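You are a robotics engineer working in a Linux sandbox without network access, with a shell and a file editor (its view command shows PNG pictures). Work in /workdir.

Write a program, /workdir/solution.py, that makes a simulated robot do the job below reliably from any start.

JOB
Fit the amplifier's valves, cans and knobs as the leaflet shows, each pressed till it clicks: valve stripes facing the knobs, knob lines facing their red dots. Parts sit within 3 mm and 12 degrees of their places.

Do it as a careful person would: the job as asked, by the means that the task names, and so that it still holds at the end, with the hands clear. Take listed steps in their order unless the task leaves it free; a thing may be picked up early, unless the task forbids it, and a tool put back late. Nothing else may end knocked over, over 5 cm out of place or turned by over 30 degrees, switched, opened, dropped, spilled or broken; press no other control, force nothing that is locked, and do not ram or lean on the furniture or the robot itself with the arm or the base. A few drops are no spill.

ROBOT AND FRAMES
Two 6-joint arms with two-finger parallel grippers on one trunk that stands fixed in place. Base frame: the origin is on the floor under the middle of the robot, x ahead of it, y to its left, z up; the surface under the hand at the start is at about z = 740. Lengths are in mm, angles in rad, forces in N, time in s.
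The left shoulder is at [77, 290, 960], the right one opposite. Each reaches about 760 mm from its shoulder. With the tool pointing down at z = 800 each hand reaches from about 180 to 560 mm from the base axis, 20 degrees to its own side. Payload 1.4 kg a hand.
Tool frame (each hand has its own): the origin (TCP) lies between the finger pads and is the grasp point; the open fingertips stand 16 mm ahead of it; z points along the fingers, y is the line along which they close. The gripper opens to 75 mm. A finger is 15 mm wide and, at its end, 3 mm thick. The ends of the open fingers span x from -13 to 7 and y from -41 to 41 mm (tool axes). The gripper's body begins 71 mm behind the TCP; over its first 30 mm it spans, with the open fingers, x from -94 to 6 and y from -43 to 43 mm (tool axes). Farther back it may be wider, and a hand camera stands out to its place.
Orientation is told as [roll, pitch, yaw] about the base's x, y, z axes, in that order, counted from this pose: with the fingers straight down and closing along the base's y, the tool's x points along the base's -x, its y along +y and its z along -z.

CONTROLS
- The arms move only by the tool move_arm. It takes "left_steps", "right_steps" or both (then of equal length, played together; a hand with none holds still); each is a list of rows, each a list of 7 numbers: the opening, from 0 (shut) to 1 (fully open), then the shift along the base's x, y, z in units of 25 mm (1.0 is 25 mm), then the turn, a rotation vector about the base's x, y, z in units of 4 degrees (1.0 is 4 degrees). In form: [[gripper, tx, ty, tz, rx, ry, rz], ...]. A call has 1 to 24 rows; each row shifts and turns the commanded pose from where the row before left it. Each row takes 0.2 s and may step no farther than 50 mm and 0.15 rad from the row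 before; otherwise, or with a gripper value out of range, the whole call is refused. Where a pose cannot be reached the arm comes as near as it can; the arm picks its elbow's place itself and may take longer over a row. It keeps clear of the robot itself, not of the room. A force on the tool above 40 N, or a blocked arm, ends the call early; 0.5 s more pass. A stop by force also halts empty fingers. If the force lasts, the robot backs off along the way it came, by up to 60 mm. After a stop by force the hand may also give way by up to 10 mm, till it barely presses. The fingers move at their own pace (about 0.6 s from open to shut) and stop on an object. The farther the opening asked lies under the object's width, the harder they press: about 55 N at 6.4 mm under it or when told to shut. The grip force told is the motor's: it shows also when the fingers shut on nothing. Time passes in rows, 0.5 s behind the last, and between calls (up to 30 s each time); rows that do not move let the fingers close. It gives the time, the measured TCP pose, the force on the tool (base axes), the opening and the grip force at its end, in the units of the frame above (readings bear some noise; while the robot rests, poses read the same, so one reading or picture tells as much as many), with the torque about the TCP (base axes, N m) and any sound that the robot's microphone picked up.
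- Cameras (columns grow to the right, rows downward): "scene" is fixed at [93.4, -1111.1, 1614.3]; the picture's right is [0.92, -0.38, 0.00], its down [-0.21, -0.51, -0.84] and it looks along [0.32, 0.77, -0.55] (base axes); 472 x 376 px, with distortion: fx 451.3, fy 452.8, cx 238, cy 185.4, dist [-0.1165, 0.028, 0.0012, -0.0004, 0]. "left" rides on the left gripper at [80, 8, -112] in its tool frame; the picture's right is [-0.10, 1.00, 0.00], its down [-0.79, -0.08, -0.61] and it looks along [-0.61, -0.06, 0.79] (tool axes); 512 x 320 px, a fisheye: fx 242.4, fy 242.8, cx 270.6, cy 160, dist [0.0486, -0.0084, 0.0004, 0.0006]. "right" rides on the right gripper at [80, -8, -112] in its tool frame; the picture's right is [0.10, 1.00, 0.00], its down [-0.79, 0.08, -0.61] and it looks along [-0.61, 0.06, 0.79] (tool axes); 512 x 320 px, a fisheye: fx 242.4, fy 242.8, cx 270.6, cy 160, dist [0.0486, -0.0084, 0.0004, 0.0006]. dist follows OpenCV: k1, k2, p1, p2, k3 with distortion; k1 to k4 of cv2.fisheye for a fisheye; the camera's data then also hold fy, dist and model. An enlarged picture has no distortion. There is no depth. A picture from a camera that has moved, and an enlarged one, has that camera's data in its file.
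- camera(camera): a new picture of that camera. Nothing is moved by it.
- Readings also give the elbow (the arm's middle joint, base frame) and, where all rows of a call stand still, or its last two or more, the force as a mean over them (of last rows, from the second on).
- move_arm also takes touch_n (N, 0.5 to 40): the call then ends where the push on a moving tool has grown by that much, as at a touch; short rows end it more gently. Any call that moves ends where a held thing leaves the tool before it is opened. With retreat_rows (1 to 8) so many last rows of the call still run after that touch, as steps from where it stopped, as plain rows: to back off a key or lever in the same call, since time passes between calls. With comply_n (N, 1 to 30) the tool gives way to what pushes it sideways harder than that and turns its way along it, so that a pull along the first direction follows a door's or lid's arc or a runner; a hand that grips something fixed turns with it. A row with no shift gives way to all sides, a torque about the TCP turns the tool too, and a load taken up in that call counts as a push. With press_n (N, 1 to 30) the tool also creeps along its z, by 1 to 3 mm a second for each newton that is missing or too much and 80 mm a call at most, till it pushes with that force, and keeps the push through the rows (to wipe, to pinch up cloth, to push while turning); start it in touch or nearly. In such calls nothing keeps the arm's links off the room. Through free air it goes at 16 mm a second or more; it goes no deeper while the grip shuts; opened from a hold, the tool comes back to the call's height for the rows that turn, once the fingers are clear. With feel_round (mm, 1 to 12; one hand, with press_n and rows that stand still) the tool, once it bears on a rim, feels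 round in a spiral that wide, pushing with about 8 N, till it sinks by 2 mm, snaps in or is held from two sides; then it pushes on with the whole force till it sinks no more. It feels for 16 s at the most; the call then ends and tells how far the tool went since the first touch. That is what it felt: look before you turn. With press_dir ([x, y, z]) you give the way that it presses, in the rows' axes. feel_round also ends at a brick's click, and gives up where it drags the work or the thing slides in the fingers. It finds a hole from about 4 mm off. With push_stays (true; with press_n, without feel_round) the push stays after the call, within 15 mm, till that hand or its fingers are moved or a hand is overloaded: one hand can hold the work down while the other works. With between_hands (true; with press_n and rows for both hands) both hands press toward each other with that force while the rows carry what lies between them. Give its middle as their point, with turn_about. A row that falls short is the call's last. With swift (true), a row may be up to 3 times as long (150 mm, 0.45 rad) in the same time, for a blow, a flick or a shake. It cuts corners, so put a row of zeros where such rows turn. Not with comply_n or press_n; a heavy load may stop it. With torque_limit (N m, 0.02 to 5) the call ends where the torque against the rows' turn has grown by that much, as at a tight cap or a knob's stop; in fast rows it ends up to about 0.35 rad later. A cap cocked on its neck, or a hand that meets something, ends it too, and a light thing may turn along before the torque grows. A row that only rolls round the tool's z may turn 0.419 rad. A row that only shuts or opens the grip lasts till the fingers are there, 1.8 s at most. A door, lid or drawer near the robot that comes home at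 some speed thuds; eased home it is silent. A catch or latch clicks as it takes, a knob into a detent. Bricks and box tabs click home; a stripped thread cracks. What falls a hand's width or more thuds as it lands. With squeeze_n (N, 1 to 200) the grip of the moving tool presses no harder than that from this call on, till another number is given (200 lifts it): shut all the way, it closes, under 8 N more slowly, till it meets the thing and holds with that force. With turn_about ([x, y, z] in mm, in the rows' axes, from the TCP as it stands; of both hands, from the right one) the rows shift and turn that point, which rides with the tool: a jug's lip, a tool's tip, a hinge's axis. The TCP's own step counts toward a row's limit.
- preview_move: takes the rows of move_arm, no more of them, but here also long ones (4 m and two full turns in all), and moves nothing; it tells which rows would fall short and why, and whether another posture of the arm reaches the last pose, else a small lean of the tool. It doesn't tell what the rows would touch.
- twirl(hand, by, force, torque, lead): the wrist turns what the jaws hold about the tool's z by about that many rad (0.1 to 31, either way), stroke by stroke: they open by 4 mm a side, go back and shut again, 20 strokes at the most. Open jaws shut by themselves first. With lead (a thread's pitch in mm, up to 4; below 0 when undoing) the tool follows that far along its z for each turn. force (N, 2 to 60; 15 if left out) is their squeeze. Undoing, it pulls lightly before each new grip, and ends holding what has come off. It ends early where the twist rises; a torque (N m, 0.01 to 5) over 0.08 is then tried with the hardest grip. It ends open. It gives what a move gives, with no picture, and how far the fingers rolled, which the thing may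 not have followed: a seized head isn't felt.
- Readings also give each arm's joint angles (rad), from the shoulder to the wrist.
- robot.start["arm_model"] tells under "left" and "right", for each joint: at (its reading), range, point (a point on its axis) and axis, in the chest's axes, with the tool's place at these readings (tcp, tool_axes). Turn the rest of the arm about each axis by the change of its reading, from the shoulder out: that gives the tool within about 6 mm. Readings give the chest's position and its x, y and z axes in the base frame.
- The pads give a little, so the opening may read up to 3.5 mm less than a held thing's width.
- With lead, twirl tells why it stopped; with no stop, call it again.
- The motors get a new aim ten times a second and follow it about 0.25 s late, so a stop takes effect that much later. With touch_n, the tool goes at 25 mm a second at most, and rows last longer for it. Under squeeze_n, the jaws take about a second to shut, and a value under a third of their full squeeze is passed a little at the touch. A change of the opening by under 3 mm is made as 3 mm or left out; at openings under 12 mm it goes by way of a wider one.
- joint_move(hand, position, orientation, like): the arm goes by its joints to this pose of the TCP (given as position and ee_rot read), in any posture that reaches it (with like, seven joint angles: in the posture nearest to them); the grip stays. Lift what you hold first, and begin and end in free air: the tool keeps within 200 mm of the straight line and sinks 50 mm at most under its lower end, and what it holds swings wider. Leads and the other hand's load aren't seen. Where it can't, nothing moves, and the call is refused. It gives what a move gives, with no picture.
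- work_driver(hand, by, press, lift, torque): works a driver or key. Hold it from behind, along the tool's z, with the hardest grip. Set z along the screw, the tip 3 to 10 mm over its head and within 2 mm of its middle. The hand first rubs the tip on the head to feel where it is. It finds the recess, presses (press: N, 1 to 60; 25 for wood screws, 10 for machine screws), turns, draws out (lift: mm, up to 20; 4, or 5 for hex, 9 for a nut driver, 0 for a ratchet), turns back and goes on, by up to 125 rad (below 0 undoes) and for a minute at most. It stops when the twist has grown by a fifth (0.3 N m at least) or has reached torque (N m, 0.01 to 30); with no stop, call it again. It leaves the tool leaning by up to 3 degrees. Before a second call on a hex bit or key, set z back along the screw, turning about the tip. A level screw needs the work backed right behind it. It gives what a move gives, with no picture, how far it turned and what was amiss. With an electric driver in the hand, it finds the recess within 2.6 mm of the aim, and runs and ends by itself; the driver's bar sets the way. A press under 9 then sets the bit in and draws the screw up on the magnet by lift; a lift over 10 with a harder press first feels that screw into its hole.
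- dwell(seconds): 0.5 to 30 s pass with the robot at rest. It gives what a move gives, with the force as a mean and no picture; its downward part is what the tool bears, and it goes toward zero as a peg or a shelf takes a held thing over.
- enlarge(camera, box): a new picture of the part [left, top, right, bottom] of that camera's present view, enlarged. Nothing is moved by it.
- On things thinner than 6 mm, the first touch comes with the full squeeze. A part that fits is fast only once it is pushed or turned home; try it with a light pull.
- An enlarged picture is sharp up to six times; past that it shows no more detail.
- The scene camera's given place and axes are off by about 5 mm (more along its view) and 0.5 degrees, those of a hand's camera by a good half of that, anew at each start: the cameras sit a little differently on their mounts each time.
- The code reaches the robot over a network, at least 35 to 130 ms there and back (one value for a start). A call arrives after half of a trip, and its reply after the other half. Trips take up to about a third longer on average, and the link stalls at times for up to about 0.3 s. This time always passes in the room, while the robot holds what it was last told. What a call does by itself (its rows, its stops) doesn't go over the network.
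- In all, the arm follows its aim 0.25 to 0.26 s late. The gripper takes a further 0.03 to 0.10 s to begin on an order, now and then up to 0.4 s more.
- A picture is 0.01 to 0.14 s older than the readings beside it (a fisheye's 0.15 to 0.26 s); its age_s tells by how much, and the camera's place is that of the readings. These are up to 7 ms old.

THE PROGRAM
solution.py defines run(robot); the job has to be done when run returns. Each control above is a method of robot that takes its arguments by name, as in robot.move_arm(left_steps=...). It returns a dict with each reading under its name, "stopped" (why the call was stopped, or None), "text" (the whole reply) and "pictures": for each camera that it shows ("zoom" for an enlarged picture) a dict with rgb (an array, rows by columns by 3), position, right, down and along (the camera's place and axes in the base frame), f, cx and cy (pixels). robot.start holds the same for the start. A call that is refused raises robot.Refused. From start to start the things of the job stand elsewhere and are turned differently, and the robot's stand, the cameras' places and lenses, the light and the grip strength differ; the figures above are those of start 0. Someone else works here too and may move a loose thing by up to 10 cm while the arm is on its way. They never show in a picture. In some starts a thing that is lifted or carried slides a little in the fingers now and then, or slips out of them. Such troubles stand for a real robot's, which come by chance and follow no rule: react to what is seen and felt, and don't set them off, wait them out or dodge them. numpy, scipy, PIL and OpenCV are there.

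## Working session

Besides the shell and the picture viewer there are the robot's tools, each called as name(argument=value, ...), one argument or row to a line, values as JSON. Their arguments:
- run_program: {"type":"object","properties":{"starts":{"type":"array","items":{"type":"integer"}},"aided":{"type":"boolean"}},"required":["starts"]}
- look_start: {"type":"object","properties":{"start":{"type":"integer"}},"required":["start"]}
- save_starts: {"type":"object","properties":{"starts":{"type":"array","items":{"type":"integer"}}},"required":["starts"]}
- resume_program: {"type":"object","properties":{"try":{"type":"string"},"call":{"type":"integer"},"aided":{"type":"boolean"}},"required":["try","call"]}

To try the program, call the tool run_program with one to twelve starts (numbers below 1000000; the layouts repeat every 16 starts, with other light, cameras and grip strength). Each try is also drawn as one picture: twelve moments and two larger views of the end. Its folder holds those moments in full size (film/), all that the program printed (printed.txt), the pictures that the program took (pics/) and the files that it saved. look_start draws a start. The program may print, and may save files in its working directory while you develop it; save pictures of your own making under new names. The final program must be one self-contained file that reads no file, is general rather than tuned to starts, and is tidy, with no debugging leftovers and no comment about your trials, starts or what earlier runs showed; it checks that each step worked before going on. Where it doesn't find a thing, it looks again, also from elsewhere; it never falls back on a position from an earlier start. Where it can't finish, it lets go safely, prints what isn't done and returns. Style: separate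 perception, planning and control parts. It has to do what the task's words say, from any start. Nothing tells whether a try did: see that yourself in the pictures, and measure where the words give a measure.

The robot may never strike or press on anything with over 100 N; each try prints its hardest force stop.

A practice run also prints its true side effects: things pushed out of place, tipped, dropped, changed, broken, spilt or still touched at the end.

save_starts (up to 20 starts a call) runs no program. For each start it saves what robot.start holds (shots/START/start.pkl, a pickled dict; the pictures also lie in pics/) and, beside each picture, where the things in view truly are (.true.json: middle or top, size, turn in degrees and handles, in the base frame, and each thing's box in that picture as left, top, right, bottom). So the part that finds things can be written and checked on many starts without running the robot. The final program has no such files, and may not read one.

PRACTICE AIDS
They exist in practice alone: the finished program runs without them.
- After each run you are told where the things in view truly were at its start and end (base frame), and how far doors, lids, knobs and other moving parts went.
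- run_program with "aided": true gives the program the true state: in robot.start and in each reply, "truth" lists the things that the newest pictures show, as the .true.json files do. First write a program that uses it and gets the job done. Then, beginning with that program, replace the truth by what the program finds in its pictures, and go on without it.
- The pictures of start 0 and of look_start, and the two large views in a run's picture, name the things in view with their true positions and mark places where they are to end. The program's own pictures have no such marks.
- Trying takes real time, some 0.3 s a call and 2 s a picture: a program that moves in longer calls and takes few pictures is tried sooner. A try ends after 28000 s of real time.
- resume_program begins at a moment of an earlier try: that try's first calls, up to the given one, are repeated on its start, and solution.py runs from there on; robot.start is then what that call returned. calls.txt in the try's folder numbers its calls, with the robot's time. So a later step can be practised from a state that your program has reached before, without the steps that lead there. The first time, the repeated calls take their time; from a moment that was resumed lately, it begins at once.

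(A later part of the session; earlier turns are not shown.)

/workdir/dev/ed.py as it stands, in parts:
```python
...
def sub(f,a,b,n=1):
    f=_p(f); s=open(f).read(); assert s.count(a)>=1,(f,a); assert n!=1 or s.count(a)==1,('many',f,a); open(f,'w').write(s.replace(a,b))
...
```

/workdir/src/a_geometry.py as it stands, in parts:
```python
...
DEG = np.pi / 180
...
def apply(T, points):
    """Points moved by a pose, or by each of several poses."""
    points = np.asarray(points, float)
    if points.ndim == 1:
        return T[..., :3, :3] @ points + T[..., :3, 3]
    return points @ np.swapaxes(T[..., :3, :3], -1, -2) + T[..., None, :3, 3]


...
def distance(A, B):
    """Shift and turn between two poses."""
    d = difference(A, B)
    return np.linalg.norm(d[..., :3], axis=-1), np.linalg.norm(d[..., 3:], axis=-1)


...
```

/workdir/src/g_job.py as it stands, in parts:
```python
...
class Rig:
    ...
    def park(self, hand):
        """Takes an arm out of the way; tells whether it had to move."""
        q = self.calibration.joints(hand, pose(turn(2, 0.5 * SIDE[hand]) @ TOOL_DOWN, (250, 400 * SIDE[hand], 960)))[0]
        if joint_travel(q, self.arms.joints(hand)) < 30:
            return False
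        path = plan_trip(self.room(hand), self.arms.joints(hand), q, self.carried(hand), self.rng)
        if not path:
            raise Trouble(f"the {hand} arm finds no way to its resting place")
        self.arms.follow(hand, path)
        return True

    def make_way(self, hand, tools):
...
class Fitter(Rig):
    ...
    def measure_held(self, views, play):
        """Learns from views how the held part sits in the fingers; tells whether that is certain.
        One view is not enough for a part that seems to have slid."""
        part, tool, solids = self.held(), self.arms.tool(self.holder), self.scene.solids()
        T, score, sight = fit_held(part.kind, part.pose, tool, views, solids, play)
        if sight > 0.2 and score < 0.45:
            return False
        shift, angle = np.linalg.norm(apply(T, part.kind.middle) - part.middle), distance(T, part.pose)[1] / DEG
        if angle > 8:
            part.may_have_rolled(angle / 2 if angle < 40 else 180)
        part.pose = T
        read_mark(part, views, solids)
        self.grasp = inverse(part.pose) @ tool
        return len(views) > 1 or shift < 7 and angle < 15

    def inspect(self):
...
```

View /workdir/view/a.png

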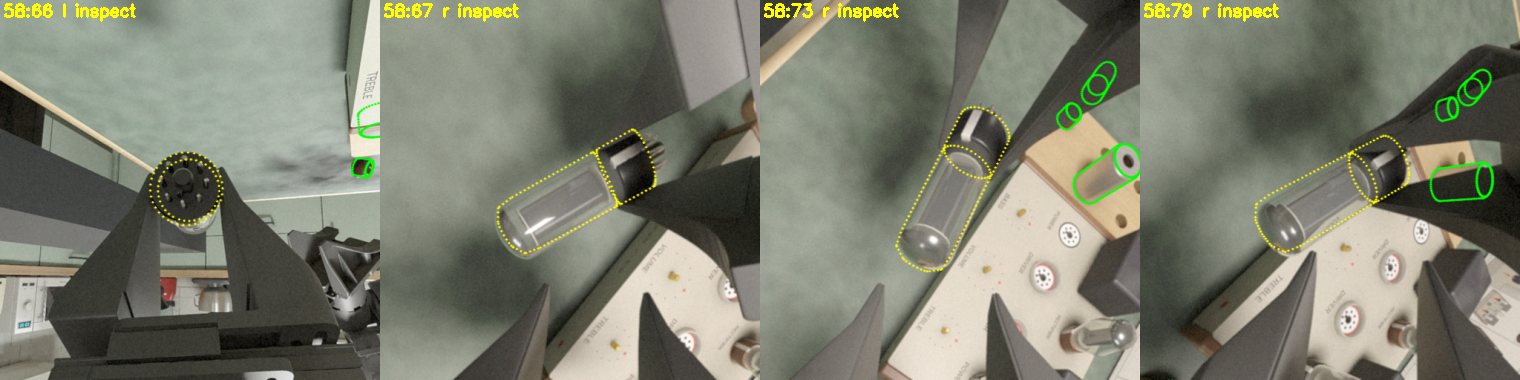

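```bash
cd /workdir/dev; cat ed.py; python - <<'E'
from ed import *
sub('g_job','''        if sight > 0.2 and score < 0.45:
            return False
        shift, angle = np.linalg.norm(apply(T, part.kind.middle) - part.middle), distance(T, part.pose)[1] / DEG
        if angle > 8:''','''        shift, angle = np.linalg.norm(apply(T, part.kind.middle) - part.middle), distance(T, part.pose)[1] / DEG
        if sight > 0.2 and score < 0.45 or len(views) == 1 and (shift > 4 or angle > 5):
            return False
        if angle > 8:''')
sub('g_job','''        return len(views) > 1 or shift < 7 and angle < 15
''','''        return True
''')
E
cd ..; sed -n 330,629p src/e_planning.py
```

```text
def _p(f): return f if '/' in f else '/workdir/src/'+f+'.py'
def sub(f,a,b,n=1):
    f=_p(f); s=open(f).read(); assert s.count(a)>=1,(f,a); assert n!=1 or s.count(a)==1,('many',f,a); open(f,'w').write(s.replace(a,b))
def between(f,a,b,new):
    f=_p(f); s=open(f).read(); i=s.index(a); j=s.index(b,i+1) if b else len(s); open(f,'w').write(s[:i]+new+s[j:])
    beyond = np.maximum(np.maximum(JOINT_LOW - q - lead, q + lead - JOINT_HIGH).max(-1) + 0.05, 0)
    return 1.5 * np.abs(lead).max(-1) + 15 * beyond + 1.5 * (1 + tools[:, 2, 2])


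def fit_costs(room, kind, home, grasps):
    """The cost of fitting a part with each grasp."""
    tools = (home @ grasps).reshape(-1, 4, 4)
    cost = stay_cost(room, kind, home, tools, open_width(kind) - 4, kind.hover + 8) + press_cost(room, tools)
    return cost.reshape(grasps.shape[:-2])


def plan_top_press(room, part, shunned):
    """How a hand's fingertips can best bear on a standing part, astride a can's hole or a valve's dome."""
    kind = part.kind
    opening = 26 if kind is CAN else 13
    roll, pitch = (angles.ravel() * DEG for angles in np.meshgrid(np.arange(0, 360, 10), np.arange(-70, 71, 10)))
    tools = part.pose @ grasp_poses(roll, pitch, kind.top - kind.is_valve + 6 * np.abs(np.sin(pitch)), 0)
    ways = np.stack([shifted(tools, 25 * UP), tools], 1)
    cost = press_cost(room, tools) + likeness(tools, shunned)
    for poses in np.swapaxes(ways, 0, 1):
        margin, gap = room.rate(poses, hand_balls(room.hand, opening))
        cost += gap_cost(gap) + margin_cost(margin)
    return Pick(cost.min(), room.hand, ways[np.argmin(cost)], opening)


def can_seat(room, kind, tool):
    """Whether a hand that holds a part can be at a tool pose at all."""
    q, margin = room.calibration.joints(room.hand, tool[None])
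    return margin[0] > 0 and room.clearance(q, hand_balls(room.hand, kind.width))[0] > -2


def hands_gap(kind, hand, mine, others):
    """The gap between both open hands, for grasps of the one and of the other on the same part."""
    a, b = (np.float32(hand_balls(h, open_width(kind))) for h in (hand, OTHER[hand]))
    relative = np.float32(inverse(mine) @ others)
    return np.concatenate([ball_gap(a[:, :3], a[:, 3], apply(some, b[:, :3]), b[:, 3])
                           for some in np.array_split(relative, len(relative) // 200 + 1)])


def pinch_cost(rise):
    return 2 * HANDOVER_COST + 3 + (rise + 10)**2 / 180


def shallowness(grasp):
    """What counts against fitting a part whose axis does not pass between the middles of the pads."""
    return 0.05 * max(np.linalg.norm(apply(grasp, PAD)[:2]) - 3, 0)**2


def meeting_cost(gap):
    return np.where(gap > 3, HANDOVER_COST + 1.5 * gap_cost(gap - 2), np.inf)


@functools.cache
def grasp_costs(kind):
    """What counts against each usual height and pitch by itself."""
    return 0.5 * gap_cost(own_gap(kind, grasps_of(kind)[0], hand_balls("left", open_width(kind))))


@functools.cache
def handover_costs(kind):
    """The cost of a handover by the right hand's roll from the left's, the left's grasp and the right's."""
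    grasps = grasps_of(kind)
    parts = along_axis(all_axes(80), MEETING_ZONE.mean(0)) @ pose(p=-kind.middle)
    left, right = (np.float32(backward(hand, parts[:, None, None] @ grasps)[1] > 0.15) for hand in HANDS)
    ways = np.array([np.tensordot(left, np.roll(right, -roll, 1), ((0, 1), (0, 1))) for roll in range(ROLLS)])
    own = grasp_costs(kind)
    apart = np.einsum("ai,rbi->rab", grasps[0, :, :3, 2], grasps[:, :, :3, 2]) < 0.5
    roll, a, b = np.nonzero((ways >= 3) & apart & (own[:, None] + own < 2))
    costs = np.full(ways.shape, np.inf)
    costs[roll, a, b] = meeting_cost(hands_gap(kind, "left", grasps[0, a], grasps[roll, b])) + 6 / ways[roll, a, b]
    return costs


def grasp_values(rooms, kind, home):
    """For each hand, the cost from each usual grasp until the part is home, by way of any handovers."""
    values = {hand: fit_costs(rooms[hand], kind, home, grasps_of(kind)) for hand in HANDS}
    if kind.facing is None:
        values = {hand: np.tile(value.min(0), (ROLLS, 1)) for hand, value in values.items()}
    costs, own = handover_costs(kind), grasp_costs(kind)
    for _ in range(3):
        for roll in range(ROLLS):
            values["left"] = np.minimum(values["left"], np.min(
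                costs[roll] + np.roll(values["right"] + own, -roll, 0)[:, None], 2))
            values["right"] = np.minimum(values["right"], np.min(
                costs[roll].T + np.roll(values["left"] + own, roll, 0)[:, None], 2))
    return values


def expected_values(part, values):
    """The values of grasps by their roll from a part's x, given the odds of where its mark is."""
    odds = np.roll(part.odds, 180 // ROLLS).reshape(ROLLS, -1).sum(1)
    expected = sum(chance * np.roll(np.minimum(values, 20), roll, 0) for roll, chance in enumerate(odds))
    on_base = np.repeat(np.array(part.kind.grips) < 20, len(PITCHES))
    return expected + 1.0 * on_base * (part.kind.is_valve and not part.oriented())


@dataclass
class Pick:
    cost: float
    hand: str = None
    way: np.ndarray = None      # tool poses: the approach, at the part, and any that follow
    opening: float = 0.0
    grasp: np.ndarray = None    # the grasp once the fingers have lined the part up
    after: Part = None          # the part where a shove should leave it


def pick_options(room, part, values, shunned):
    """Tool poses that would grip a part, the grasps that they give and their costs, the cheapest first.
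    A lying part may be met askew, as it swivels between the closing fingers."""
    kind, lying = part.kind, part.lying
    up = np.arctan2(part.pose[2, 1], part.pose[2, 0]) if lying else 0.0
    options = np.meshgrid(up + np.arange(0, 360, 7.5) * DEG, np.arange(len(PITCHES)), np.arange(len(kind.grips)),
                          (0, 3, 6) if lying else (0,), np.array((0, -15, 15, -30, 30) if lying else (0,)) * DEG)
    roll, pitch, grip, shallow, askew = (option.ravel() for option in options)
    height = np.array(kind.grips)[grip]
    grasps = grasp_poses(roll, PITCHES[pitch], height, np.maximum(grip_depth(kind) - shallow, 3))
    pivot = apply(part.pose, height[:, None] * UP)
    tools = pose(turn(2, askew), pivot) @ shifted(part.pose @ grasps, -pivot)
    cost = expected_values(part, values)[np.rint(roll * ROLLS / (2 * np.pi)).astype(int) % ROLLS, grip * len(PITCHES) + pitch]
    cost += 0.02 * shallow**2 + 9 * askew**2 + 1.5 * np.abs(tools[:, 2, 1]) + likeness(tools, shunned)
    order = np.flatnonzero((tools[:, 2, 2] < -0.15) & (room.calibration.joints(room.hand, tools)[1] > 0.03))
    order = order[np.argsort(cost[order])]
    return tools[order], grasps[order], cost[order]


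def crosswise(part):
    """The roll and pitch of grasps that come from above with a finger on each side of a lying part."""
    roll, pitch = (angles.ravel() * DEG for angles in np.meshgrid(np.arange(-50, 51, 5), np.r_[45:136:15, -135:-44:15]))
    return roll + np.arctan2(part.pose[2, 1], part.pose[2, 0]) + np.pi * (pitch < 0), pitch


def plan_pinch(room, part, shunned):
    """The best way to take a lying part with the very ends of the fingers, for want of room beside it.
    They meet it about at its widest, as it would slip out from much higher up."""
    kind, best = part.kind, Pick(np.inf)
    for rise, height, play in itertools.product((-10, 0, 12), kind.grips, (7, 4)):
        if pinch_cost(rise) + 1 > best.cost:
            break
        radius = kind.width_at(height) / 2
        opening = 2 * radius * np.cos(rise * DEG) + play
        grasps = grasp_poses(*crosswise(part), height, -radius * np.sin(rise * DEG))
        tools = part.pose @ grasps
        cost = pinch_cost(rise) + stay_cost(room, kind, part.pose, tools, opening, 30) + likeness(tools, shunned)
        k = np.argmin(cost)
        if cost[k] < best.cost:
            best = Pick(cost[k], room.hand, np.array([backed_off(tools[k], 45), tools[k]]), opening, grasps[k])
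    return best


def plan_pick(room, part, values, shunned):
    """The best way for a hand to pick a part up, unlike the `shunned` tool poses."""
    kind, best = part.kind, Pick(np.inf)
    tools, grasps, costs = pick_options(room, part, values, shunned)
    for some in np.array_split(np.arange(len(costs)), len(costs) // 300 + 1):
        if len(some) == 0 or costs[some[0]] + 0.4 > best.cost:
            break
        for opening in kind.width + np.array((8, 14, 24) if part.lying else (8, 14)):
            cost = costs[some] + stay_cost(room, kind, part.pose, tools[some], opening, 30)
            k = some[np.argmin(cost)]
            if cost.min() < best.cost:
                best = Pick(cost.min(), room.hand, np.array([backed_off(tools[k], 45), tools[k]]), opening, grasps[k])
    if part.lying and best.cost > pinch_cost(0) + 1:
        return min(best, plan_pinch(room, part, shunned), key=lambda pick: pick.cost)
    return best


def shoves(part):
    """Where the fingertips start and end, and how far a lying part goes,
    when they roll it by its top or push it along from one of its ends."""
    kind, radius = part.kind, part.kind.width / 2
    along = unit(part.pose[:3, 2] * [1, 1, 0])
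    widest = apply(part.pose, kind.grips[1] * UP)
    for side, end in ((1, kind.drums[0][1] - 10), (-1, kind.top + 10)):
        across = side * np.cross(UP, along)
        for behind in np.array([45, 25]) * DEG:
            travel = radius * (behind + 0.1) * across
            yield (widest + (radius + 1) * (np.cos(behind) * UP - np.sin(behind) * across),
                   widest + (radius - 6) * UP + travel + 2 * across, travel)
        for far in (40, 90, 140):
            start = apply(part.pose, end * UP) + (12 if kind is CAN else -2) * UP
            yield start, start + (far + 4) * side * along, far * side * along


def plan_stroke(room, part, start, end, shunned):
    """How a hand's fingertips can best be drawn from one point to another beside a lying part."""
    balls = hand_balls(room.hand, SHOVE_OPENING)
    turned = part.pose[:3, :3] @ grasp_poses(*crosswise(part), 0, 0)[:, :3, :3]
    corners = np.einsum("nij,kj->nki", turned, [(6, 0, 16), (-4, 0, 16)])
    tip = np.einsum("nk,nki->ni", special.softmax(-corners[..., 2], 1), corners)
    first, last = pose(turned, start - tip), pose(turned, end - tip)
    ways = np.stack([backed_off(first, 45), first, (first + last) / 2, last, shifted(last, 35 * UP)], 1)
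    cost = likeness(first, shunned) + 0.3 * gap_cost(own_gap(part.kind, inverse(part.pose) @ first, balls) + 2)
    for poses in np.swapaxes(ways, 0, 1):
        margin, gap = room.rate(poses, balls, np.isfinite(cost))
        cost += 0.3 * (gap_cost(gap) + margin_cost(margin))
    return Pick(cost.min(), room.hand, ways[np.argmin(cost)], SHOVE_OPENING)


def off_centre(room, points):
    """How far out points are on the part of the table round the amplifier where things may lie; 1 at its rim."""
    return np.max(np.abs(points[..., :2] - (510, room.calibration.amplifier[1, 3])) / (230, 500), -1)


def plan_shove(rooms, part, values, shunned):
    """The best way to move a lying part to where it is easier to pick up. A can that is rolled tends to roll on."""
    best, room, radius = Pick(np.inf), rooms["left"], part.kind.width / 2
    core = apply(part.pose, np.linspace(radius / 2, part.kind.top - radius / 2, 4)[:, None] * UP) + 4 * UP
    for start, end, travel in shoves(part):
        far = np.linalg.norm(travel)
        if room.gaps(core + np.linspace(0.3, 1, 5)[:, None, None] * travel, radius).min() < -3 \
                or off_centre(room, part.middle + travel) > max(1, off_centre(room, part.middle)):
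            continue
        shove = min((plan_stroke(rooms[hand], part, start, end, shunned) for hand in HANDS), key=lambda pick: pick.cost)
        shove.cost += SHOVE_COST + far / 30 + 6 * (part.kind is CAN and far < 30)
        if shove.cost + 3 < best.cost:
            shove.after = Part(part.kind, shifted(part.pose, travel))
            shove.cost += min([plan_pick(rooms[hand], shove.after, values[hand], []).cost for hand in HANDS] + [30])
            best = min(best, shove, key=lambda pick: pick.cost)
    return best


def plan_rest(room, kind, grasp, rng, count=12000):
    """The tool pose that sets a held part down on a free piece of the table, well inside its edges; or None.
    If the hand cannot lay it flat, it may be let go on an edge."""
    lean = rng.choice((0, 0, 0, -8, 8, -15, 15, -22, 22, -30, 30, -45, 45), count) * DEG
    tilt = lean + rng.choice((90,) if kind.is_valve else (0, 90, 180), count) * DEG
    R = turn(2, rng.uniform(0, 7, count)) @ turn(1, tilt) @ turn(2, rng.uniform(0, 7, count))
    depth = np.max([radius * np.abs(np.sin(tilt)) - (z - kind.top / 2) * np.cos(tilt)
                    for radius, *ends in kind.drums for z in ends], 0)
    y = room.calibration.amplifier[1, 3] + SIDE[room.hand] * rng.uniform(100, 440, count)
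    middles = np.stack([rng.uniform(330, 620, count), y, TABLE_Z + depth + 1], 1)
    parts = pose(R, middles) @ pose(p=-kind.middle)
    core = apply(parts, np.linspace(0, kind.top, 3)[:, None] * UP)
    space = np.min([solid.distance(core) for solid in room.solids[1:]], (0, 2)) - kind.width / 2
    cost = 40 / np.maximum(space, 1) + 1 - R[:, 2, 2] + 8 * np.abs(lean) + 3 * off_centre(room, middles)**2
    some = np.flatnonzero(space > 22)
    cost = cost[some] + stay_cost(room, kind, parts[some], parts[some] @ grasp, open_width(kind), 30)
    return parts[some[np.argmin(cost)]] @ grasp if np.isfinite(cost).any() else None


def meeting_poses(room, kind, grasp, rng):
    """Poses between the arms at which a hand can hold a part and let go of it, and what counts against each."""
    parts = pose(Rotation.random(4000, rng).as_matrix(), rng.uniform(*MEETING_ZONE, (4000, 3))) @ pose(p=-kind.middle)
    carried = np.vstack([hand_balls(room.hand, open_width(kind)), part_balls(kind, inverse(grasp))])
    margin, gap = room.rate(parts @ grasp, carried)
    margin = np.minimum(margin, room.calibration.joints(room.hand, backed_off(parts @ grasp, 60))[1])
    keep = np.flatnonzero((margin > 0.1) & (gap > 15))[:400]
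    return parts[keep], margin_cost(margin[keep]) + (apply(parts[keep], kind.middle)[:, 2] - TABLE_Z) / 300


def plan_showing(room, now, part, grasp, rng):
    """A posture that turns a held part's unseen sides toward the other arm's camera, or None."""
    kind, directions = part.kind, all_axes(120)
    hand = hand_balls(room.hand, kind.width)
    worth = sight_worth(Part(kind, np.eye(4), part.odds), kind.middle + 220 * directions, [],
                        (apply(grasp, hand[:, :3]), hand[:, 3]), 8)
    parts, cost = meeting_poses(room, kind, grasp, rng)
    if len(parts) == 0:
        return None
    middles = apply(parts, kind.middle)
    toward = unit(unit(SHOULDERS[OTHER[room.hand]] + (80, 0, 0) - middles) + 0.8 * UP)
    near = np.exp((np.einsum("pi,pij,dj->pd", toward, parts[:, :3, :3], directions) - 1) / 0.08)
    q = room.calibration.joints(room.hand, parts @ grasp)[0]
    cost += joint_travel(now, q) / 800 - near @ worth / near.sum(1) + np.abs(middles[:, 1] - 60 * SIDE[room.hand]) / 200
    return q[np.argmin(cost)]


@dataclass
class Meeting:
    cost: float
    giver: np.ndarray = None    # the giver's posture
    grasp: np.ndarray = None    # the taker's grasp


def plan_meeting(rooms, kind, giver, grasp, values, rng):
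    """Where the giver should hold a part, and how the other hand should take it."""
    taker, calibration = OTHER[giver], rooms[giver].calibration
    grasps = grasps_of(kind).reshape(-1, 4, 4)
    cost = (values + grasp_costs(kind)).ravel()
    some = np.flatnonzero(np.isfinite(cost) & (grasps[:, :3, 2] @ grasp[:3, 2] < 0.6))
    cost = cost[some] + meeting_cost(hands_gap(kind, giver, grasp, grasps[some]))
    keep = np.argsort(cost)[:250]
    grasps, cost = grasps[some[keep]], cost[keep]

    parts, holding = meeting_poses(rooms[giver], kind, grasp, rng)
    tools = parts[:, None] @ grasps
    cost = cost + holding[:, None] \
        + margin_cost(np.minimum(*(calibration.joints(taker, backed_off(tools, by))[1] for by in (0, 60))) - 0.05)
    for k, j in zip(*np.unravel_index(np.argsort(cost, None)[:300], cost.shape)):
        if not np.isfinite(cost[k, j]):
            break
        ways = {hand: calibration.joints(hand, np.array([tool, backed_off(tool, 60)]))[0]
                for hand, tool in ((giver, parts[k] @ grasp), (taker, tools[k, j]))}
        hands = {hand: hand_balls(hand, open_width(kind)) for hand in HANDS}
        (a, a_radii), (b, b_radii) = (arm_balls(calibration, hand, ways[hand], hands[hand]) for hand in HANDS)
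        links = len(hands[giver])
        apart = min(ball_gap(a[0, links:], a_radii[links:], b[0], b_radii), ball_gap(a[0], a_radii, b[0, links:], b_radii[links:]))
        if apart > 15 and all(rooms[hand].clearance(ways[hand], hands[hand]).min() > 12 for hand in HANDS):
            return Meeting(cost[k, j], ways[giver][0], grasps[j])
    return Meeting(np.inf)
```

```bash
cd /workdir; awk 'length>125 {print FILENAME":"FNR": "length}' src/[0a-g]*.py | wc -l;  awk 'length>120 {print FILENAME":"FNR": "length}' src/[0a-g]*.py | wc -l; cat src/a_geometry.py src/c_amplifier.py
```

```text
17
26
# ======================================================================================
# Geometry and kinematics (mm, rad, base frame; a pose is a 4 x 4 matrix)
# ======================================================================================

HANDS = ("left", "right")
SIDE = {"left": 1.0, "right": -1.0}
OTHER = {"left": "right", "right": "left"}
SHOULDERS = {hand: np.array([60, 300 * side, 960]) for hand, side in SIDE.items()}
UP = np.array([0.0, 0.0, 1.0])
TOOL_DOWN = np.diag([-1.0, 1.0, -1.0])
FULL_OPENING = 75.0
PAD = np.array([1.0, 0.0, 6.0])  # the point of the tool frame midway between the pads' middles
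JOINT_LOW = np.array([-2.583, -1.536, 0.035, -1.536, 0.035, -2.059])
JOINT_HIGH = np.array([3.019, 2.059, 3.054, 1.536, 3.107, 2.059])
JOINT_STIFFNESS = np.array([80.0, 80.0, 80.0, 10.0, 10.0, 10.0])  # N m / rad
DEG = np.pi / 180


def turn(axis, angle):
    """Rotation matrices about the coordinate axis 0, 1 or 2."""
    angle = np.asarray(angle, float)
    i, j = (axis + 1) % 3, (axis + 2) % 3
    R = np.zeros(angle.shape + (3, 3))
    R[..., axis, axis] = 1
    R[..., i, i] = R[..., j, j] = np.cos(angle)
    R[..., j, i] = np.sin(angle)
    R[..., i, j] = -R[..., j, i]
    return R


def rotation(vector):
    return cv2.Rodrigues(np.asarray(vector, float))[0]


def rotation_vector(R):
    return Rotation.from_matrix(R).as_rotvec()


def pose(R=np.eye(3), p=(0.0, 0.0, 0.0)):
    R, p = np.asarray(R, float), np.asarray(p, float)
    T = np.zeros(np.broadcast_shapes(R.shape[:-2], p.shape[:-1]) + (4, 4))
    T[..., :3, :3], T[..., :3, 3], T[..., 3, 3] = R, p, 1
    return T


def inverse(T):
    R = np.swapaxes(T[..., :3, :3], -1, -2)
    return pose(R, -(R @ T[..., :3, 3:])[..., 0])


def apply(T, points):
    """Points moved by a pose, or by each of several poses."""
    points = np.asarray(points, float)
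    if points.ndim == 1:
        return T[..., :3, :3] @ points + T[..., :3, 3]
    return points @ np.swapaxes(T[..., :3, :3], -1, -2) + T[..., None, :3, 3]


def shifted(T, by):
    return pose(T[..., :3, :3], T[..., :3, 3] + by)


def nudged(T, x):
    """T shifted by x[:3] and turned by x[3:] along its own axes."""
    return T @ pose(rotation(x[3:6]), x[:3])


def difference(A, B):
    """The nudge that takes A to B."""
    D = inverse(A) @ B
    return np.concatenate([D[..., :3, 3], rotation_vector(D[..., :3, :3])], -1)


def distance(A, B):
    """Shift and turn between two poses."""
    d = difference(A, B)
    return np.linalg.norm(d[..., :3], axis=-1), np.linalg.norm(d[..., 3:], axis=-1)


def straight(A, B, step, step_turn=0.1):
    """Evenly spaced poses after A up to B."""
    far, angle = distance(A, B)
    count = max(1, int(np.ceil(max(far / step, angle / step_turn))))
    d = difference(A, B)
    return np.array([nudged(A, d * k / count) for k in range(1, count + 1)])


def unit(v):
    return v / np.maximum(np.linalg.norm(v, axis=-1, keepdims=True), 1e-9)


def wrapped(angle):
    return (angle + np.pi) % (2 * np.pi) - np.pi


def along_axis(axis, origin, toward=(1.0, 0.01, 0.02)):
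    """A pose with its z along axis and its x as near to `toward` as can be."""
    z = unit(np.asarray(axis, float))
    y = unit(np.cross(z, toward))
    return pose(np.stack([np.cross(y, z), y, z], -1), origin)


def arm_chain(hand, q):
    """Tool pose, joint origins and joint axes at the joint angles q (..., 6)."""
    s = SIDE[hand]
    q = np.asarray(q, float)
    turret = turn(2, -s * q[..., 0])
    upper = turret @ turn(1, q[..., 1])
    fore = upper @ turn(1, q[..., 2] - np.pi / 2)
    wrist = fore @ turn(1, q[..., 3])
    neck = wrist @ turn(2, s * (q[..., 4] - np.pi / 2))
    flange = neck @ turn(0, -s * q[..., 5])
    points = [np.broadcast_to(SHOULDERS[hand], q.shape[:-1] + (3,))]
    for R, link in ((turret, (20, 0, 0)), (upper, (0, 0, 264)), (fore, (245, 0, 60)),
                    (wrist, (74, 0, 0)), (neck, (0, 0, 0))):
        points.append(points[-1] + R @ np.array(link, float))
    pitch = turret[..., 1]
    axes = [-s * turret[..., 2], pitch, pitch, pitch, s * wrist[..., 2], -s * neck[..., 0]]
    tool = pose(flange @ turn(1, np.pi / 2), points[-1] + flange @ np.array([166.3, 0, -44]))
    return tool, np.stack(points, -2), np.stack(axes, -2)


def forward(hand, q):
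    return arm_chain(hand, q)[0]


def backward(hand, T):
    """Joint angles for tool poses, and how far they keep from the limits and from a straight elbow, which sways."""
    s = SIDE[hand]
    R = T[..., :3, :3]
    wrist = T[..., :3, 3] - R @ np.array([44, 0, 166.3]) - SHOULDERS[hand]
    heading = np.arctan2(wrist[..., 1], wrist[..., 0])
    R = turn(2, -heading) @ R
    pitch = wrapped(np.arctan2(-R[..., 2, 2], R[..., 0, 2]) - np.pi / 2) + np.pi / 2
    swing = np.arcsin(np.clip(R[..., 1, 2], -1, 1))
    top = np.sin(pitch)[..., None] * R[..., 0, :] + np.cos(pitch)[..., None] * R[..., 2, :]
    roll = np.arctan2(top[..., 1], -top[..., 0])
    out = np.hypot(wrist[..., 0], wrist[..., 1]) - 20 - 74 * np.cos(pitch)
    high = wrist[..., 2] + 74 * np.sin(pitch)
    reach, upper, fore = np.hypot(out, high), 264.0, np.hypot(245, 60)
    lead = np.arccos(np.clip((upper**2 + reach**2 - fore**2) / (2 * upper * reach), -1, 1))
    bend = np.arccos(np.clip((reach**2 - upper**2 - fore**2) / (2 * upper * fore), -1, 1))
    shoulder = np.arctan2(out, high) - lead
    elbow = bend + np.arctan2(60, 245)
    q = np.stack([-s * heading, shoulder, elbow, pitch - shoulder - elbow + np.pi / 2,
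                  np.pi / 2 + s * swing, -s * roll], -1)
    margin = np.minimum(np.minimum(q - JOINT_LOW, JOINT_HIGH - q).min(-1), (bend - 0.38) / 2)
    return q, margin


def sag(hand, q):
    """How far each joint bends under the arm's own weight."""
    tool, points, axes = arm_chain(hand, q)
    lever = apply(tool, (-42, 0, -150))[..., None, :] - points
    return np.sum(np.cross(lever, -UP) * axes, -1) * np.array([0, 1.3, 0, 7.1, 26, 10]) * DEG / 1000


def camera_mount(hand):
    """The nominal pose of a hand's camera in its tool frame."""
    along = unit(np.array([-80, -8 * SIDE[hand], 103.5]))
    right = unit(np.cross(along, UP))
    return pose(np.stack([right, np.cross(along, right), along], 1), (79.8, 7.5 * SIDE[hand], -111.6))


# ======================================================================================
# Perception: pictures, the amplifier's plate, and calibration of the arms on it
# ======================================================================================

class View:
    """A pinhole picture and the camera's pose."""

    def __init__(self, picture, camera):
        self.rgb = picture["rgb"]
        self.f = picture["f"]
        self.centre = np.array([picture["cx"], picture["cy"]], float)
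        self.camera = camera
        self.size = np.array(self.rgb.shape[1::-1])
        self.slack = 0.8    # how far (mm) things may show from where this pose puts them
        self.balls = None   # centres and radii of balls that cover the robot
        self.dots = 0       # how many of the plate's dots have placed it
        self.labels = None  # the segmenter's chances, one plane for each label

    def move_to(self, camera):
        """Takes a better pose for the camera; the robot stays where it shows."""
        self.balls = apply(camera @ inverse(self.camera), self.balls[0]), self.balls[1]
        self.camera = camera

    def chance(self, label, pixels):
        """The segmenter's chance of a label at each pixel."""
        plane = self.labels[label]
        return sample(plane, (pixels + 0.5) * np.array(plane.shape[::-1]) / self.size - 0.5) / np.float32(255)

    def scale(self, points):
        """Pixels to the millimetre at points."""
        return self.f / np.maximum((points - self.camera[:3, 3]) @ self.camera[:3, 2], 20)

    def project(self, points, camera=None):
        camera = self.camera if camera is None else camera
        v = (np.asarray(points, float) - camera[:3, 3]) @ camera[:3, :3]
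        return v[..., :2] / np.maximum(v[..., 2:], 1e-3) * self.f + self.centre

    def inside(self, pixels, border=1):
        return np.all((pixels >= border) & (pixels <= self.size - 1 - border), -1)

    def rays(self, pixels):
        v = (np.asarray(pixels, float) - self.centre) / self.f
        return unit(np.concatenate([v, np.ones_like(v[..., :1])], -1) @ self.camera[:3, :3].T)


def sample(image, pixels, mode=cv2.INTER_LINEAR):
    """The image's values at an array of pixel positions."""
    flat = np.clip(pixels, -1e4, 1e4).reshape(-1, 2).astype(np.float32)
    spare = 256 - len(flat) % 256
    grid = np.pad(flat, ((0, spare), (0, 0))).reshape(-1, 256, 2)
    values = cv2.remap(image, grid, None, mode, borderMode=cv2.BORDER_REPLICATE)
    return values.reshape((-1,) + image.shape[2:])[:len(flat)].reshape(pixels.shape[:-1] + image.shape[2:])


def plane_grid(xs, ys, z=0.0):
    x, y = np.meshgrid(xs, ys)
    return np.stack([x, y, np.full(x.shape, float(z))], -1)


def parabola_peak(before, at, after):
    return (before - after) / np.minimum(2 * (before - 2 * at + after), -1e-9)


def plate_dots():
    """Centres and radii of the sockets' pin holes and the dials' dots, in the amplifier's frame."""
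    dots = [(x + 8.78 * np.cos(a), y + 8.78 * np.sin(a), 0, 1.4)
            for x, y in SOCKETS for a in np.radians(np.arange(22.5, 360, 45))]
    dots += [(x - r * np.sin(k * 30 * DEG), y + r * np.cos(k * 30 * DEG), 0, 0.7 if k else 1.7)
             for x, y, r in DIALS for k in range(-4, 5)]
    return np.array(dots)[:, :3], np.array(dots)[:, 3]


DOTS, DOT_RADII = plate_dots()
DOT_STEP = 0.2      # mm between the samples that a dot is matched on
PIXEL_BLUR = 0.6
FAINTEST = 0.15     # the least that a dot darkens the plate, as a logarithm


def dot_scores(view, camera, index, window):
    """How well a dot shows at each shift on the plate up to `window` mm; None if that leaves the picture."""
    dot, radius = DOTS[index], DOT_RADII[index]
    stretch = view.project(dot + np.eye(3)[:2], camera) - view.project(dot, camera)
    blur = PIXEL_BLUR**2 * np.linalg.inv(stretch @ stretch.T + 0.05 * np.eye(2)) + 0.02 * np.eye(2)
    half = int((radius + np.clip(2 * np.sqrt(np.trace(blur)), 1.3, 1.3 if radius == 1.4 else 2.2)) / DOT_STEP)
    edge = half + int(window / DOT_STEP)
    offsets = plane_grid(*[np.arange(-edge, edge + 1) * DOT_STEP] * 2)
    pixels = view.project(dot + offsets, camera)
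    core = np.s_[edge - half:edge + half + 1, edge - half:edge + half + 1]
    if not view.inside(pixels[core][::2 * half, ::2 * half]).all():
        return None
    near = offsets[core][..., :2]
    kernel = np.exp(-0.5 * np.sum(near @ np.linalg.inv(blur) * near, -1))
    template = cv2.filter2D(np.float32(np.linalg.norm(near, axis=-1) > radius), -1, kernel)
    patch = np.log(sample(np.float32(view.rgb[..., 1]), pixels, cv2.INTER_CUBIC).clip(0) + 8)
    depth = cv2.matchTemplate(patch, template - template.mean(), cv2.TM_CCORR) / template.var() / template.size * kernel.sum()
    return cv2.matchTemplate(np.exp(patch), template, cv2.TM_CCOEFF_NORMED) * (depth > FAINTEST)


def match_dots(view, camera, indices, window):
    """Indices and pixels of the dots seen within `window` mm of where the camera expects them."""
    found, pixels = [], []
    for index in indices:
        score = dot_scores(view, camera, index, window)
        if score is None:
            continue
        _, best, _, (u, v) = cv2.minMaxLoc(score)
        if best > 0.75 and min(u, v) > 0 and max(u, v) < len(score) - 1:
            peak = np.array([u + parabola_peak(*score[v, u - 1:u + 2]), v + parabola_peak(*score[v - 1:v + 2, u])])
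            found.append(index)
            pixels.append(view.project(DOTS[index] + np.append(peak - len(score) // 2, 0) * DOT_STEP, camera))
    return np.array(found, int), np.array(pixels).reshape(-1, 2)


def common_shift(view, camera, indices, window=4.6):
    """The shift on the plate at which most of the dots show."""
    scores = [score for score in (dot_scores(view, camera, index, window) for index in indices) if score is not None]
    shifts = plane_grid(*[np.arange(-int(window / DOT_STEP), int(window / DOT_STEP) + 1) * DOT_STEP] * 2)
    total = sum(ndimage.maximum_filter(np.maximum(score - 0.5, 0), 3) for score in scores) - 0.03 * np.sum(shifts**2, -1)
    return shifts.reshape(-1, 3)[np.argmax(total)]


def fit_camera(view, points, pixels, start, prior, spread, noise):
    """The camera pose that puts the points on the pixels, its information matrix and the misses."""
    def misses(x):
        return (view.project(points, nudged(start, x)) - pixels) / noise

    x, steps = np.zeros(6), np.repeat([1e-3, 1e-5], 3)
    for softness in (20, 10, 5, 3, 2, 2, 2):
        e = misses(x)
        J = np.stack([(misses(x + d) - e).ravel() / d.sum() for d in np.diag(steps)], 1)
        w = np.repeat(1 / (1 + np.sum(e**2, 1) / softness**2), 2)
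        information = J.T @ (J * w[:, None])
        pull = difference(prior, nudged(start, x)) / spread**2
        x -= np.linalg.solve(information + np.diag(spread**-2), J.T @ (w * e.ravel()) + pull)
    return nudged(start, x), information, np.linalg.norm(misses(x), axis=1) * noise


@dataclass
class PlateFix:
    """Where a camera is in the amplifier's frame, by the dots that it sees."""
    camera: np.ndarray
    information: np.ndarray
    dots: np.ndarray


def track_plate(view, guess, spread, indices=range(len(DOTS))):
    """Refines a camera pose (amplifier's frame) that is within about 4 mm on the plate."""
    camera = shifted(guess, -common_shift(view, guess, indices))
    for window in (2.2, 1.4, 1.0):
        found, pixels = match_dots(view, camera, indices, window)
        if len(found) < 4:
            return None
        camera, information, miss = fit_camera(view, DOTS[found], pixels, camera, guess, spread, 0.15)
    good = found[miss < 0.5]
    return PlateFix(camera, information, good) if len(good) >= max(4, 0.6 * len(found)) else None


def plate_anchors(view):
    """Places at the plate's height that look like empty sockets (kind 0) or red dots (kind 1)."""
    grid = plane_grid(np.arange(180, 800, 0.8), np.arange(-400, 400, 0.8), PLATE_Z)
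    pixels = view.project(grid)
    flat = np.log(sample(view.rgb, pixels).astype(np.float32) + 8)
    seen = view.inside(pixels, 4)
    radius = np.hypot(*np.mgrid[-21:22, -21:22]) * 0.8
    socket = np.select([radius < 4.3, radius < 7.4, radius < 10.2, radius < 13.6, radius < 16],
                       [0.0, 1.0, 0.65, 1.0, 0.4], 0.8).astype(np.float32)
    like_socket = cv2.matchTemplate(np.pad(np.exp(flat[..., 1]), 21, "edge"),
                                    cv2.GaussianBlur(socket, (0, 0), 1), cv2.TM_CCOEFF_NORMED)
    red = flat[..., 0] - flat[..., 1]
    like_dot = cv2.GaussianBlur(red, (0, 0), 1) - ndimage.grey_opening(cv2.GaussianBlur(red, (0, 0), 1), 9)
    like_dot *= cv2.GaussianBlur(flat[..., 1], (0, 0), 5) > np.percentile(flat[..., 1][seen], 50)
    anchors = []
    for kind, (score, least) in enumerate(((like_socket, 0.45), (like_dot, 0.15))):
        peaks = seen & (score > least) & (score == ndimage.maximum_filter(score, 15))
        order = np.argsort(-score[peaks])[:12]
        anchors += [(kind, complex(x, y)) for x, y, _ in grid[peaks][order]]
    return anchors


def search_plate(view, spread):
    """Finds the plate anywhere in a view whose pose is only roughly known."""
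    model = [(0, complex(x, y)) for x, y in SOCKETS] + [(1, complex(x, y + r)) for x, y, r in DIALS]
    anchors = plate_anchors(view)
    guesses = {}
    for (ka, a), (kb, b) in itertools.combinations(anchors, 2):
        for (km, m), (kn, n) in itertools.permutations(model, 2):
            factor = (b - a) / (n - m)
            if (ka, kb) != (km, kn) or not 0.82 < abs(factor) < 1.2:
                continue
            pairs = [(p, c) for kp, p in model for kc, c in anchors
                     if kp == kc and abs(a + (p - m) * factor - c) < 3 + 0.07 * min(abs(p - m), abs(p - n))]
            guesses[frozenset(pairs)] = (len(pairs) - 3 * abs(np.log(abs(factor))), pairs, a - m * factor, factor)
    for _, pairs, origin, factor in sorted(guesses.values(), key=lambda g: -g[0])[:6]:
        prior = inverse(pose(turn(2, np.angle(factor)), (origin.real, origin.imag, PLATE_Z))) @ view.camera
        points = np.array([(p.real, p.imag, 0) for p, _ in pairs])
        pixels = view.project([(c.real, c.imag, PLATE_Z) for _, c in pairs])
        camera = fit_camera(view, points, pixels, prior, prior, spread, 1.0)[0]
        fix = track_plate(view, camera, spread)
        if fix and len(fix.dots) >= 12:
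            return fix
    return None


class Calibration:
    """How each arm and camera differs from its readings, learnt from views of the plate.

    An arm's terms: joint offsets, base shift and turn, camera shift and turn, and the play of its first joint.
    """
    EXPECTED = np.concatenate([np.array([0, 0.2, 0, 0, 0, 0]) * DEG, [0, 0, -1.7], np.array([0, -0.97, 0]) * DEG,
                               [0, 0, 1.2], np.array([0, 0, 0, -0.12]) * DEG])
    SPREAD = np.concatenate([np.array([0.5, 0.3, 0.35, 2.6, 2.0, 2.6]) * DEG, [7, 4, 2], np.array([0.15, 0.35, 0.3]) * DEG,
                             [2, 2.3, 3.2], np.array([0.22, 0.22, 0.22, 0.04]) * DEG])
    SCATTER = np.array([0.35, 0.35, 0.3, 0.07 * DEG, 0.07 * DEG, 0.07 * DEG])

    def __init__(self):
        self.terms = {hand: self.EXPECTED.copy() for hand in HANDS}
        self.sightings = {hand: [] for hand in HANDS}
        self.places = []

    @property
    def amplifier(self):
        return self.amplifier_pose(self.places[-1])

    @staticmethod
    def amplifier_pose(place):
        return pose(turn(2, place[..., 2]), place * [1, 1, 0] + PLATE_Z * UP)

    def base(self, hand, terms):
        R = rotation(terms[9:12])
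        return pose(R, SHOULDERS[hand] - R @ SHOULDERS[hand] + terms[6:9])

    def joint_error(self, hand, q, lag=0.0, terms=None):
        terms = self.terms[hand] if terms is None else terms
        return terms[:6] + sag(hand, q) + terms[18] * np.tanh(lag / (0.12 * DEG)) * np.eye(6)[0]

    def tool(self, hand, q, lag=0.0, terms=None):
        """The tool's true pose at the joint readings q."""
        terms = self.terms[hand] if terms is None else terms
        return self.base(hand, terms) @ forward(hand, q + self.joint_error(hand, q, lag, terms))

    def mount(self, hand, terms=None):
        return nudged(camera_mount(hand), (self.terms[hand] if terms is None else terms)[12:18])

    def camera(self, view):
        """A view's camera pose by the readings that came with it."""
        return self.tool(view.hand, view.q, view.lag) @ self.mount(view.hand)

    def joints(self, hand, T):
        """The joint readings that put the tool truly at T, and their margin to the limits."""
        true, margin = backward(hand, inverse(self.base(hand, self.terms[hand])) @ T)
        q = true - self.joint_error(hand, true)
        return q, np.minimum(np.minimum(q - JOINT_LOW, JOINT_HIGH - q).min(-1), margin + 0.02)

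    def spread(self, hand):
        """How far a camera may be from where this calibration expects it."""
        if len(self.sightings[hand]) < 3:
            return np.array([15, 15, 15, 4 * DEG, 4 * DEG, 4 * DEG])
        return self.SCATTER * (6 if len(self.sightings[hand]) < 6 else 2)

    def new_place(self, T):
        self.places.append(np.array([T[0, 3], T[1, 3], np.arctan2(T[1, 0], T[0, 0])]))

    def add(self, hand, q, lag, fix):
        covariance = np.linalg.inv(fix.information + 1e-6 * np.eye(6)) + np.diag(self.SCATTER**2)
        weight = np.linalg.cholesky(np.linalg.inv(covariance)).T
        self.sightings[hand].append((q, lag, fix.camera, weight, len(self.places) - 1))

    def solve(self):
        data = {hand: [np.array(column) for column in zip(*self.sightings[hand][:8] + self.sightings[hand][8:][-50:])]
                for hand in HANDS}
        count = len(self.EXPECTED)
        seen_at = [sighting[-1] for hand in HANDS for sighting in self.sightings[hand]]
        settled = np.repeat(np.where(np.bincount(seen_at, minlength=len(self.places)) > 12, 100, 1e-3), 3)

        def unpack(x):
            terms = self.EXPECTED + x[:2 * count].reshape(2, count) * self.SPREAD
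            return dict(zip(HANDS, terms)), x[2 * count:].reshape(-1, 3) * [1, 1, 0.01]

        def misses(x):
            terms, places = unpack(x)
            out = [x[:2 * count], (x - start)[2 * count:] * settled]
            for hand in HANDS:
                if data[hand]:
                    q, lag, seen, weight, place = data[hand]
                    expected = self.tool(hand, q, lag, terms[hand]) @ self.mount(hand, terms[hand])
                    e = (weight @ difference(self.amplifier_pose(places[place]) @ seen, expected)[..., None])[..., 0]
                    out.append((e / (1 + np.sum(e**2, 1, keepdims=True) / 30) ** 0.25).ravel())
            return np.concatenate(out)

        start = np.concatenate([(self.terms[hand] - self.EXPECTED) / self.SPREAD for hand in HANDS]
                               + [place / [1, 1, 0.01] for place in self.places])
        self.terms, places = unpack(least_squares(misses, start, max_nfev=12, ftol=1e-4).x)
        self.places = list(places)
```

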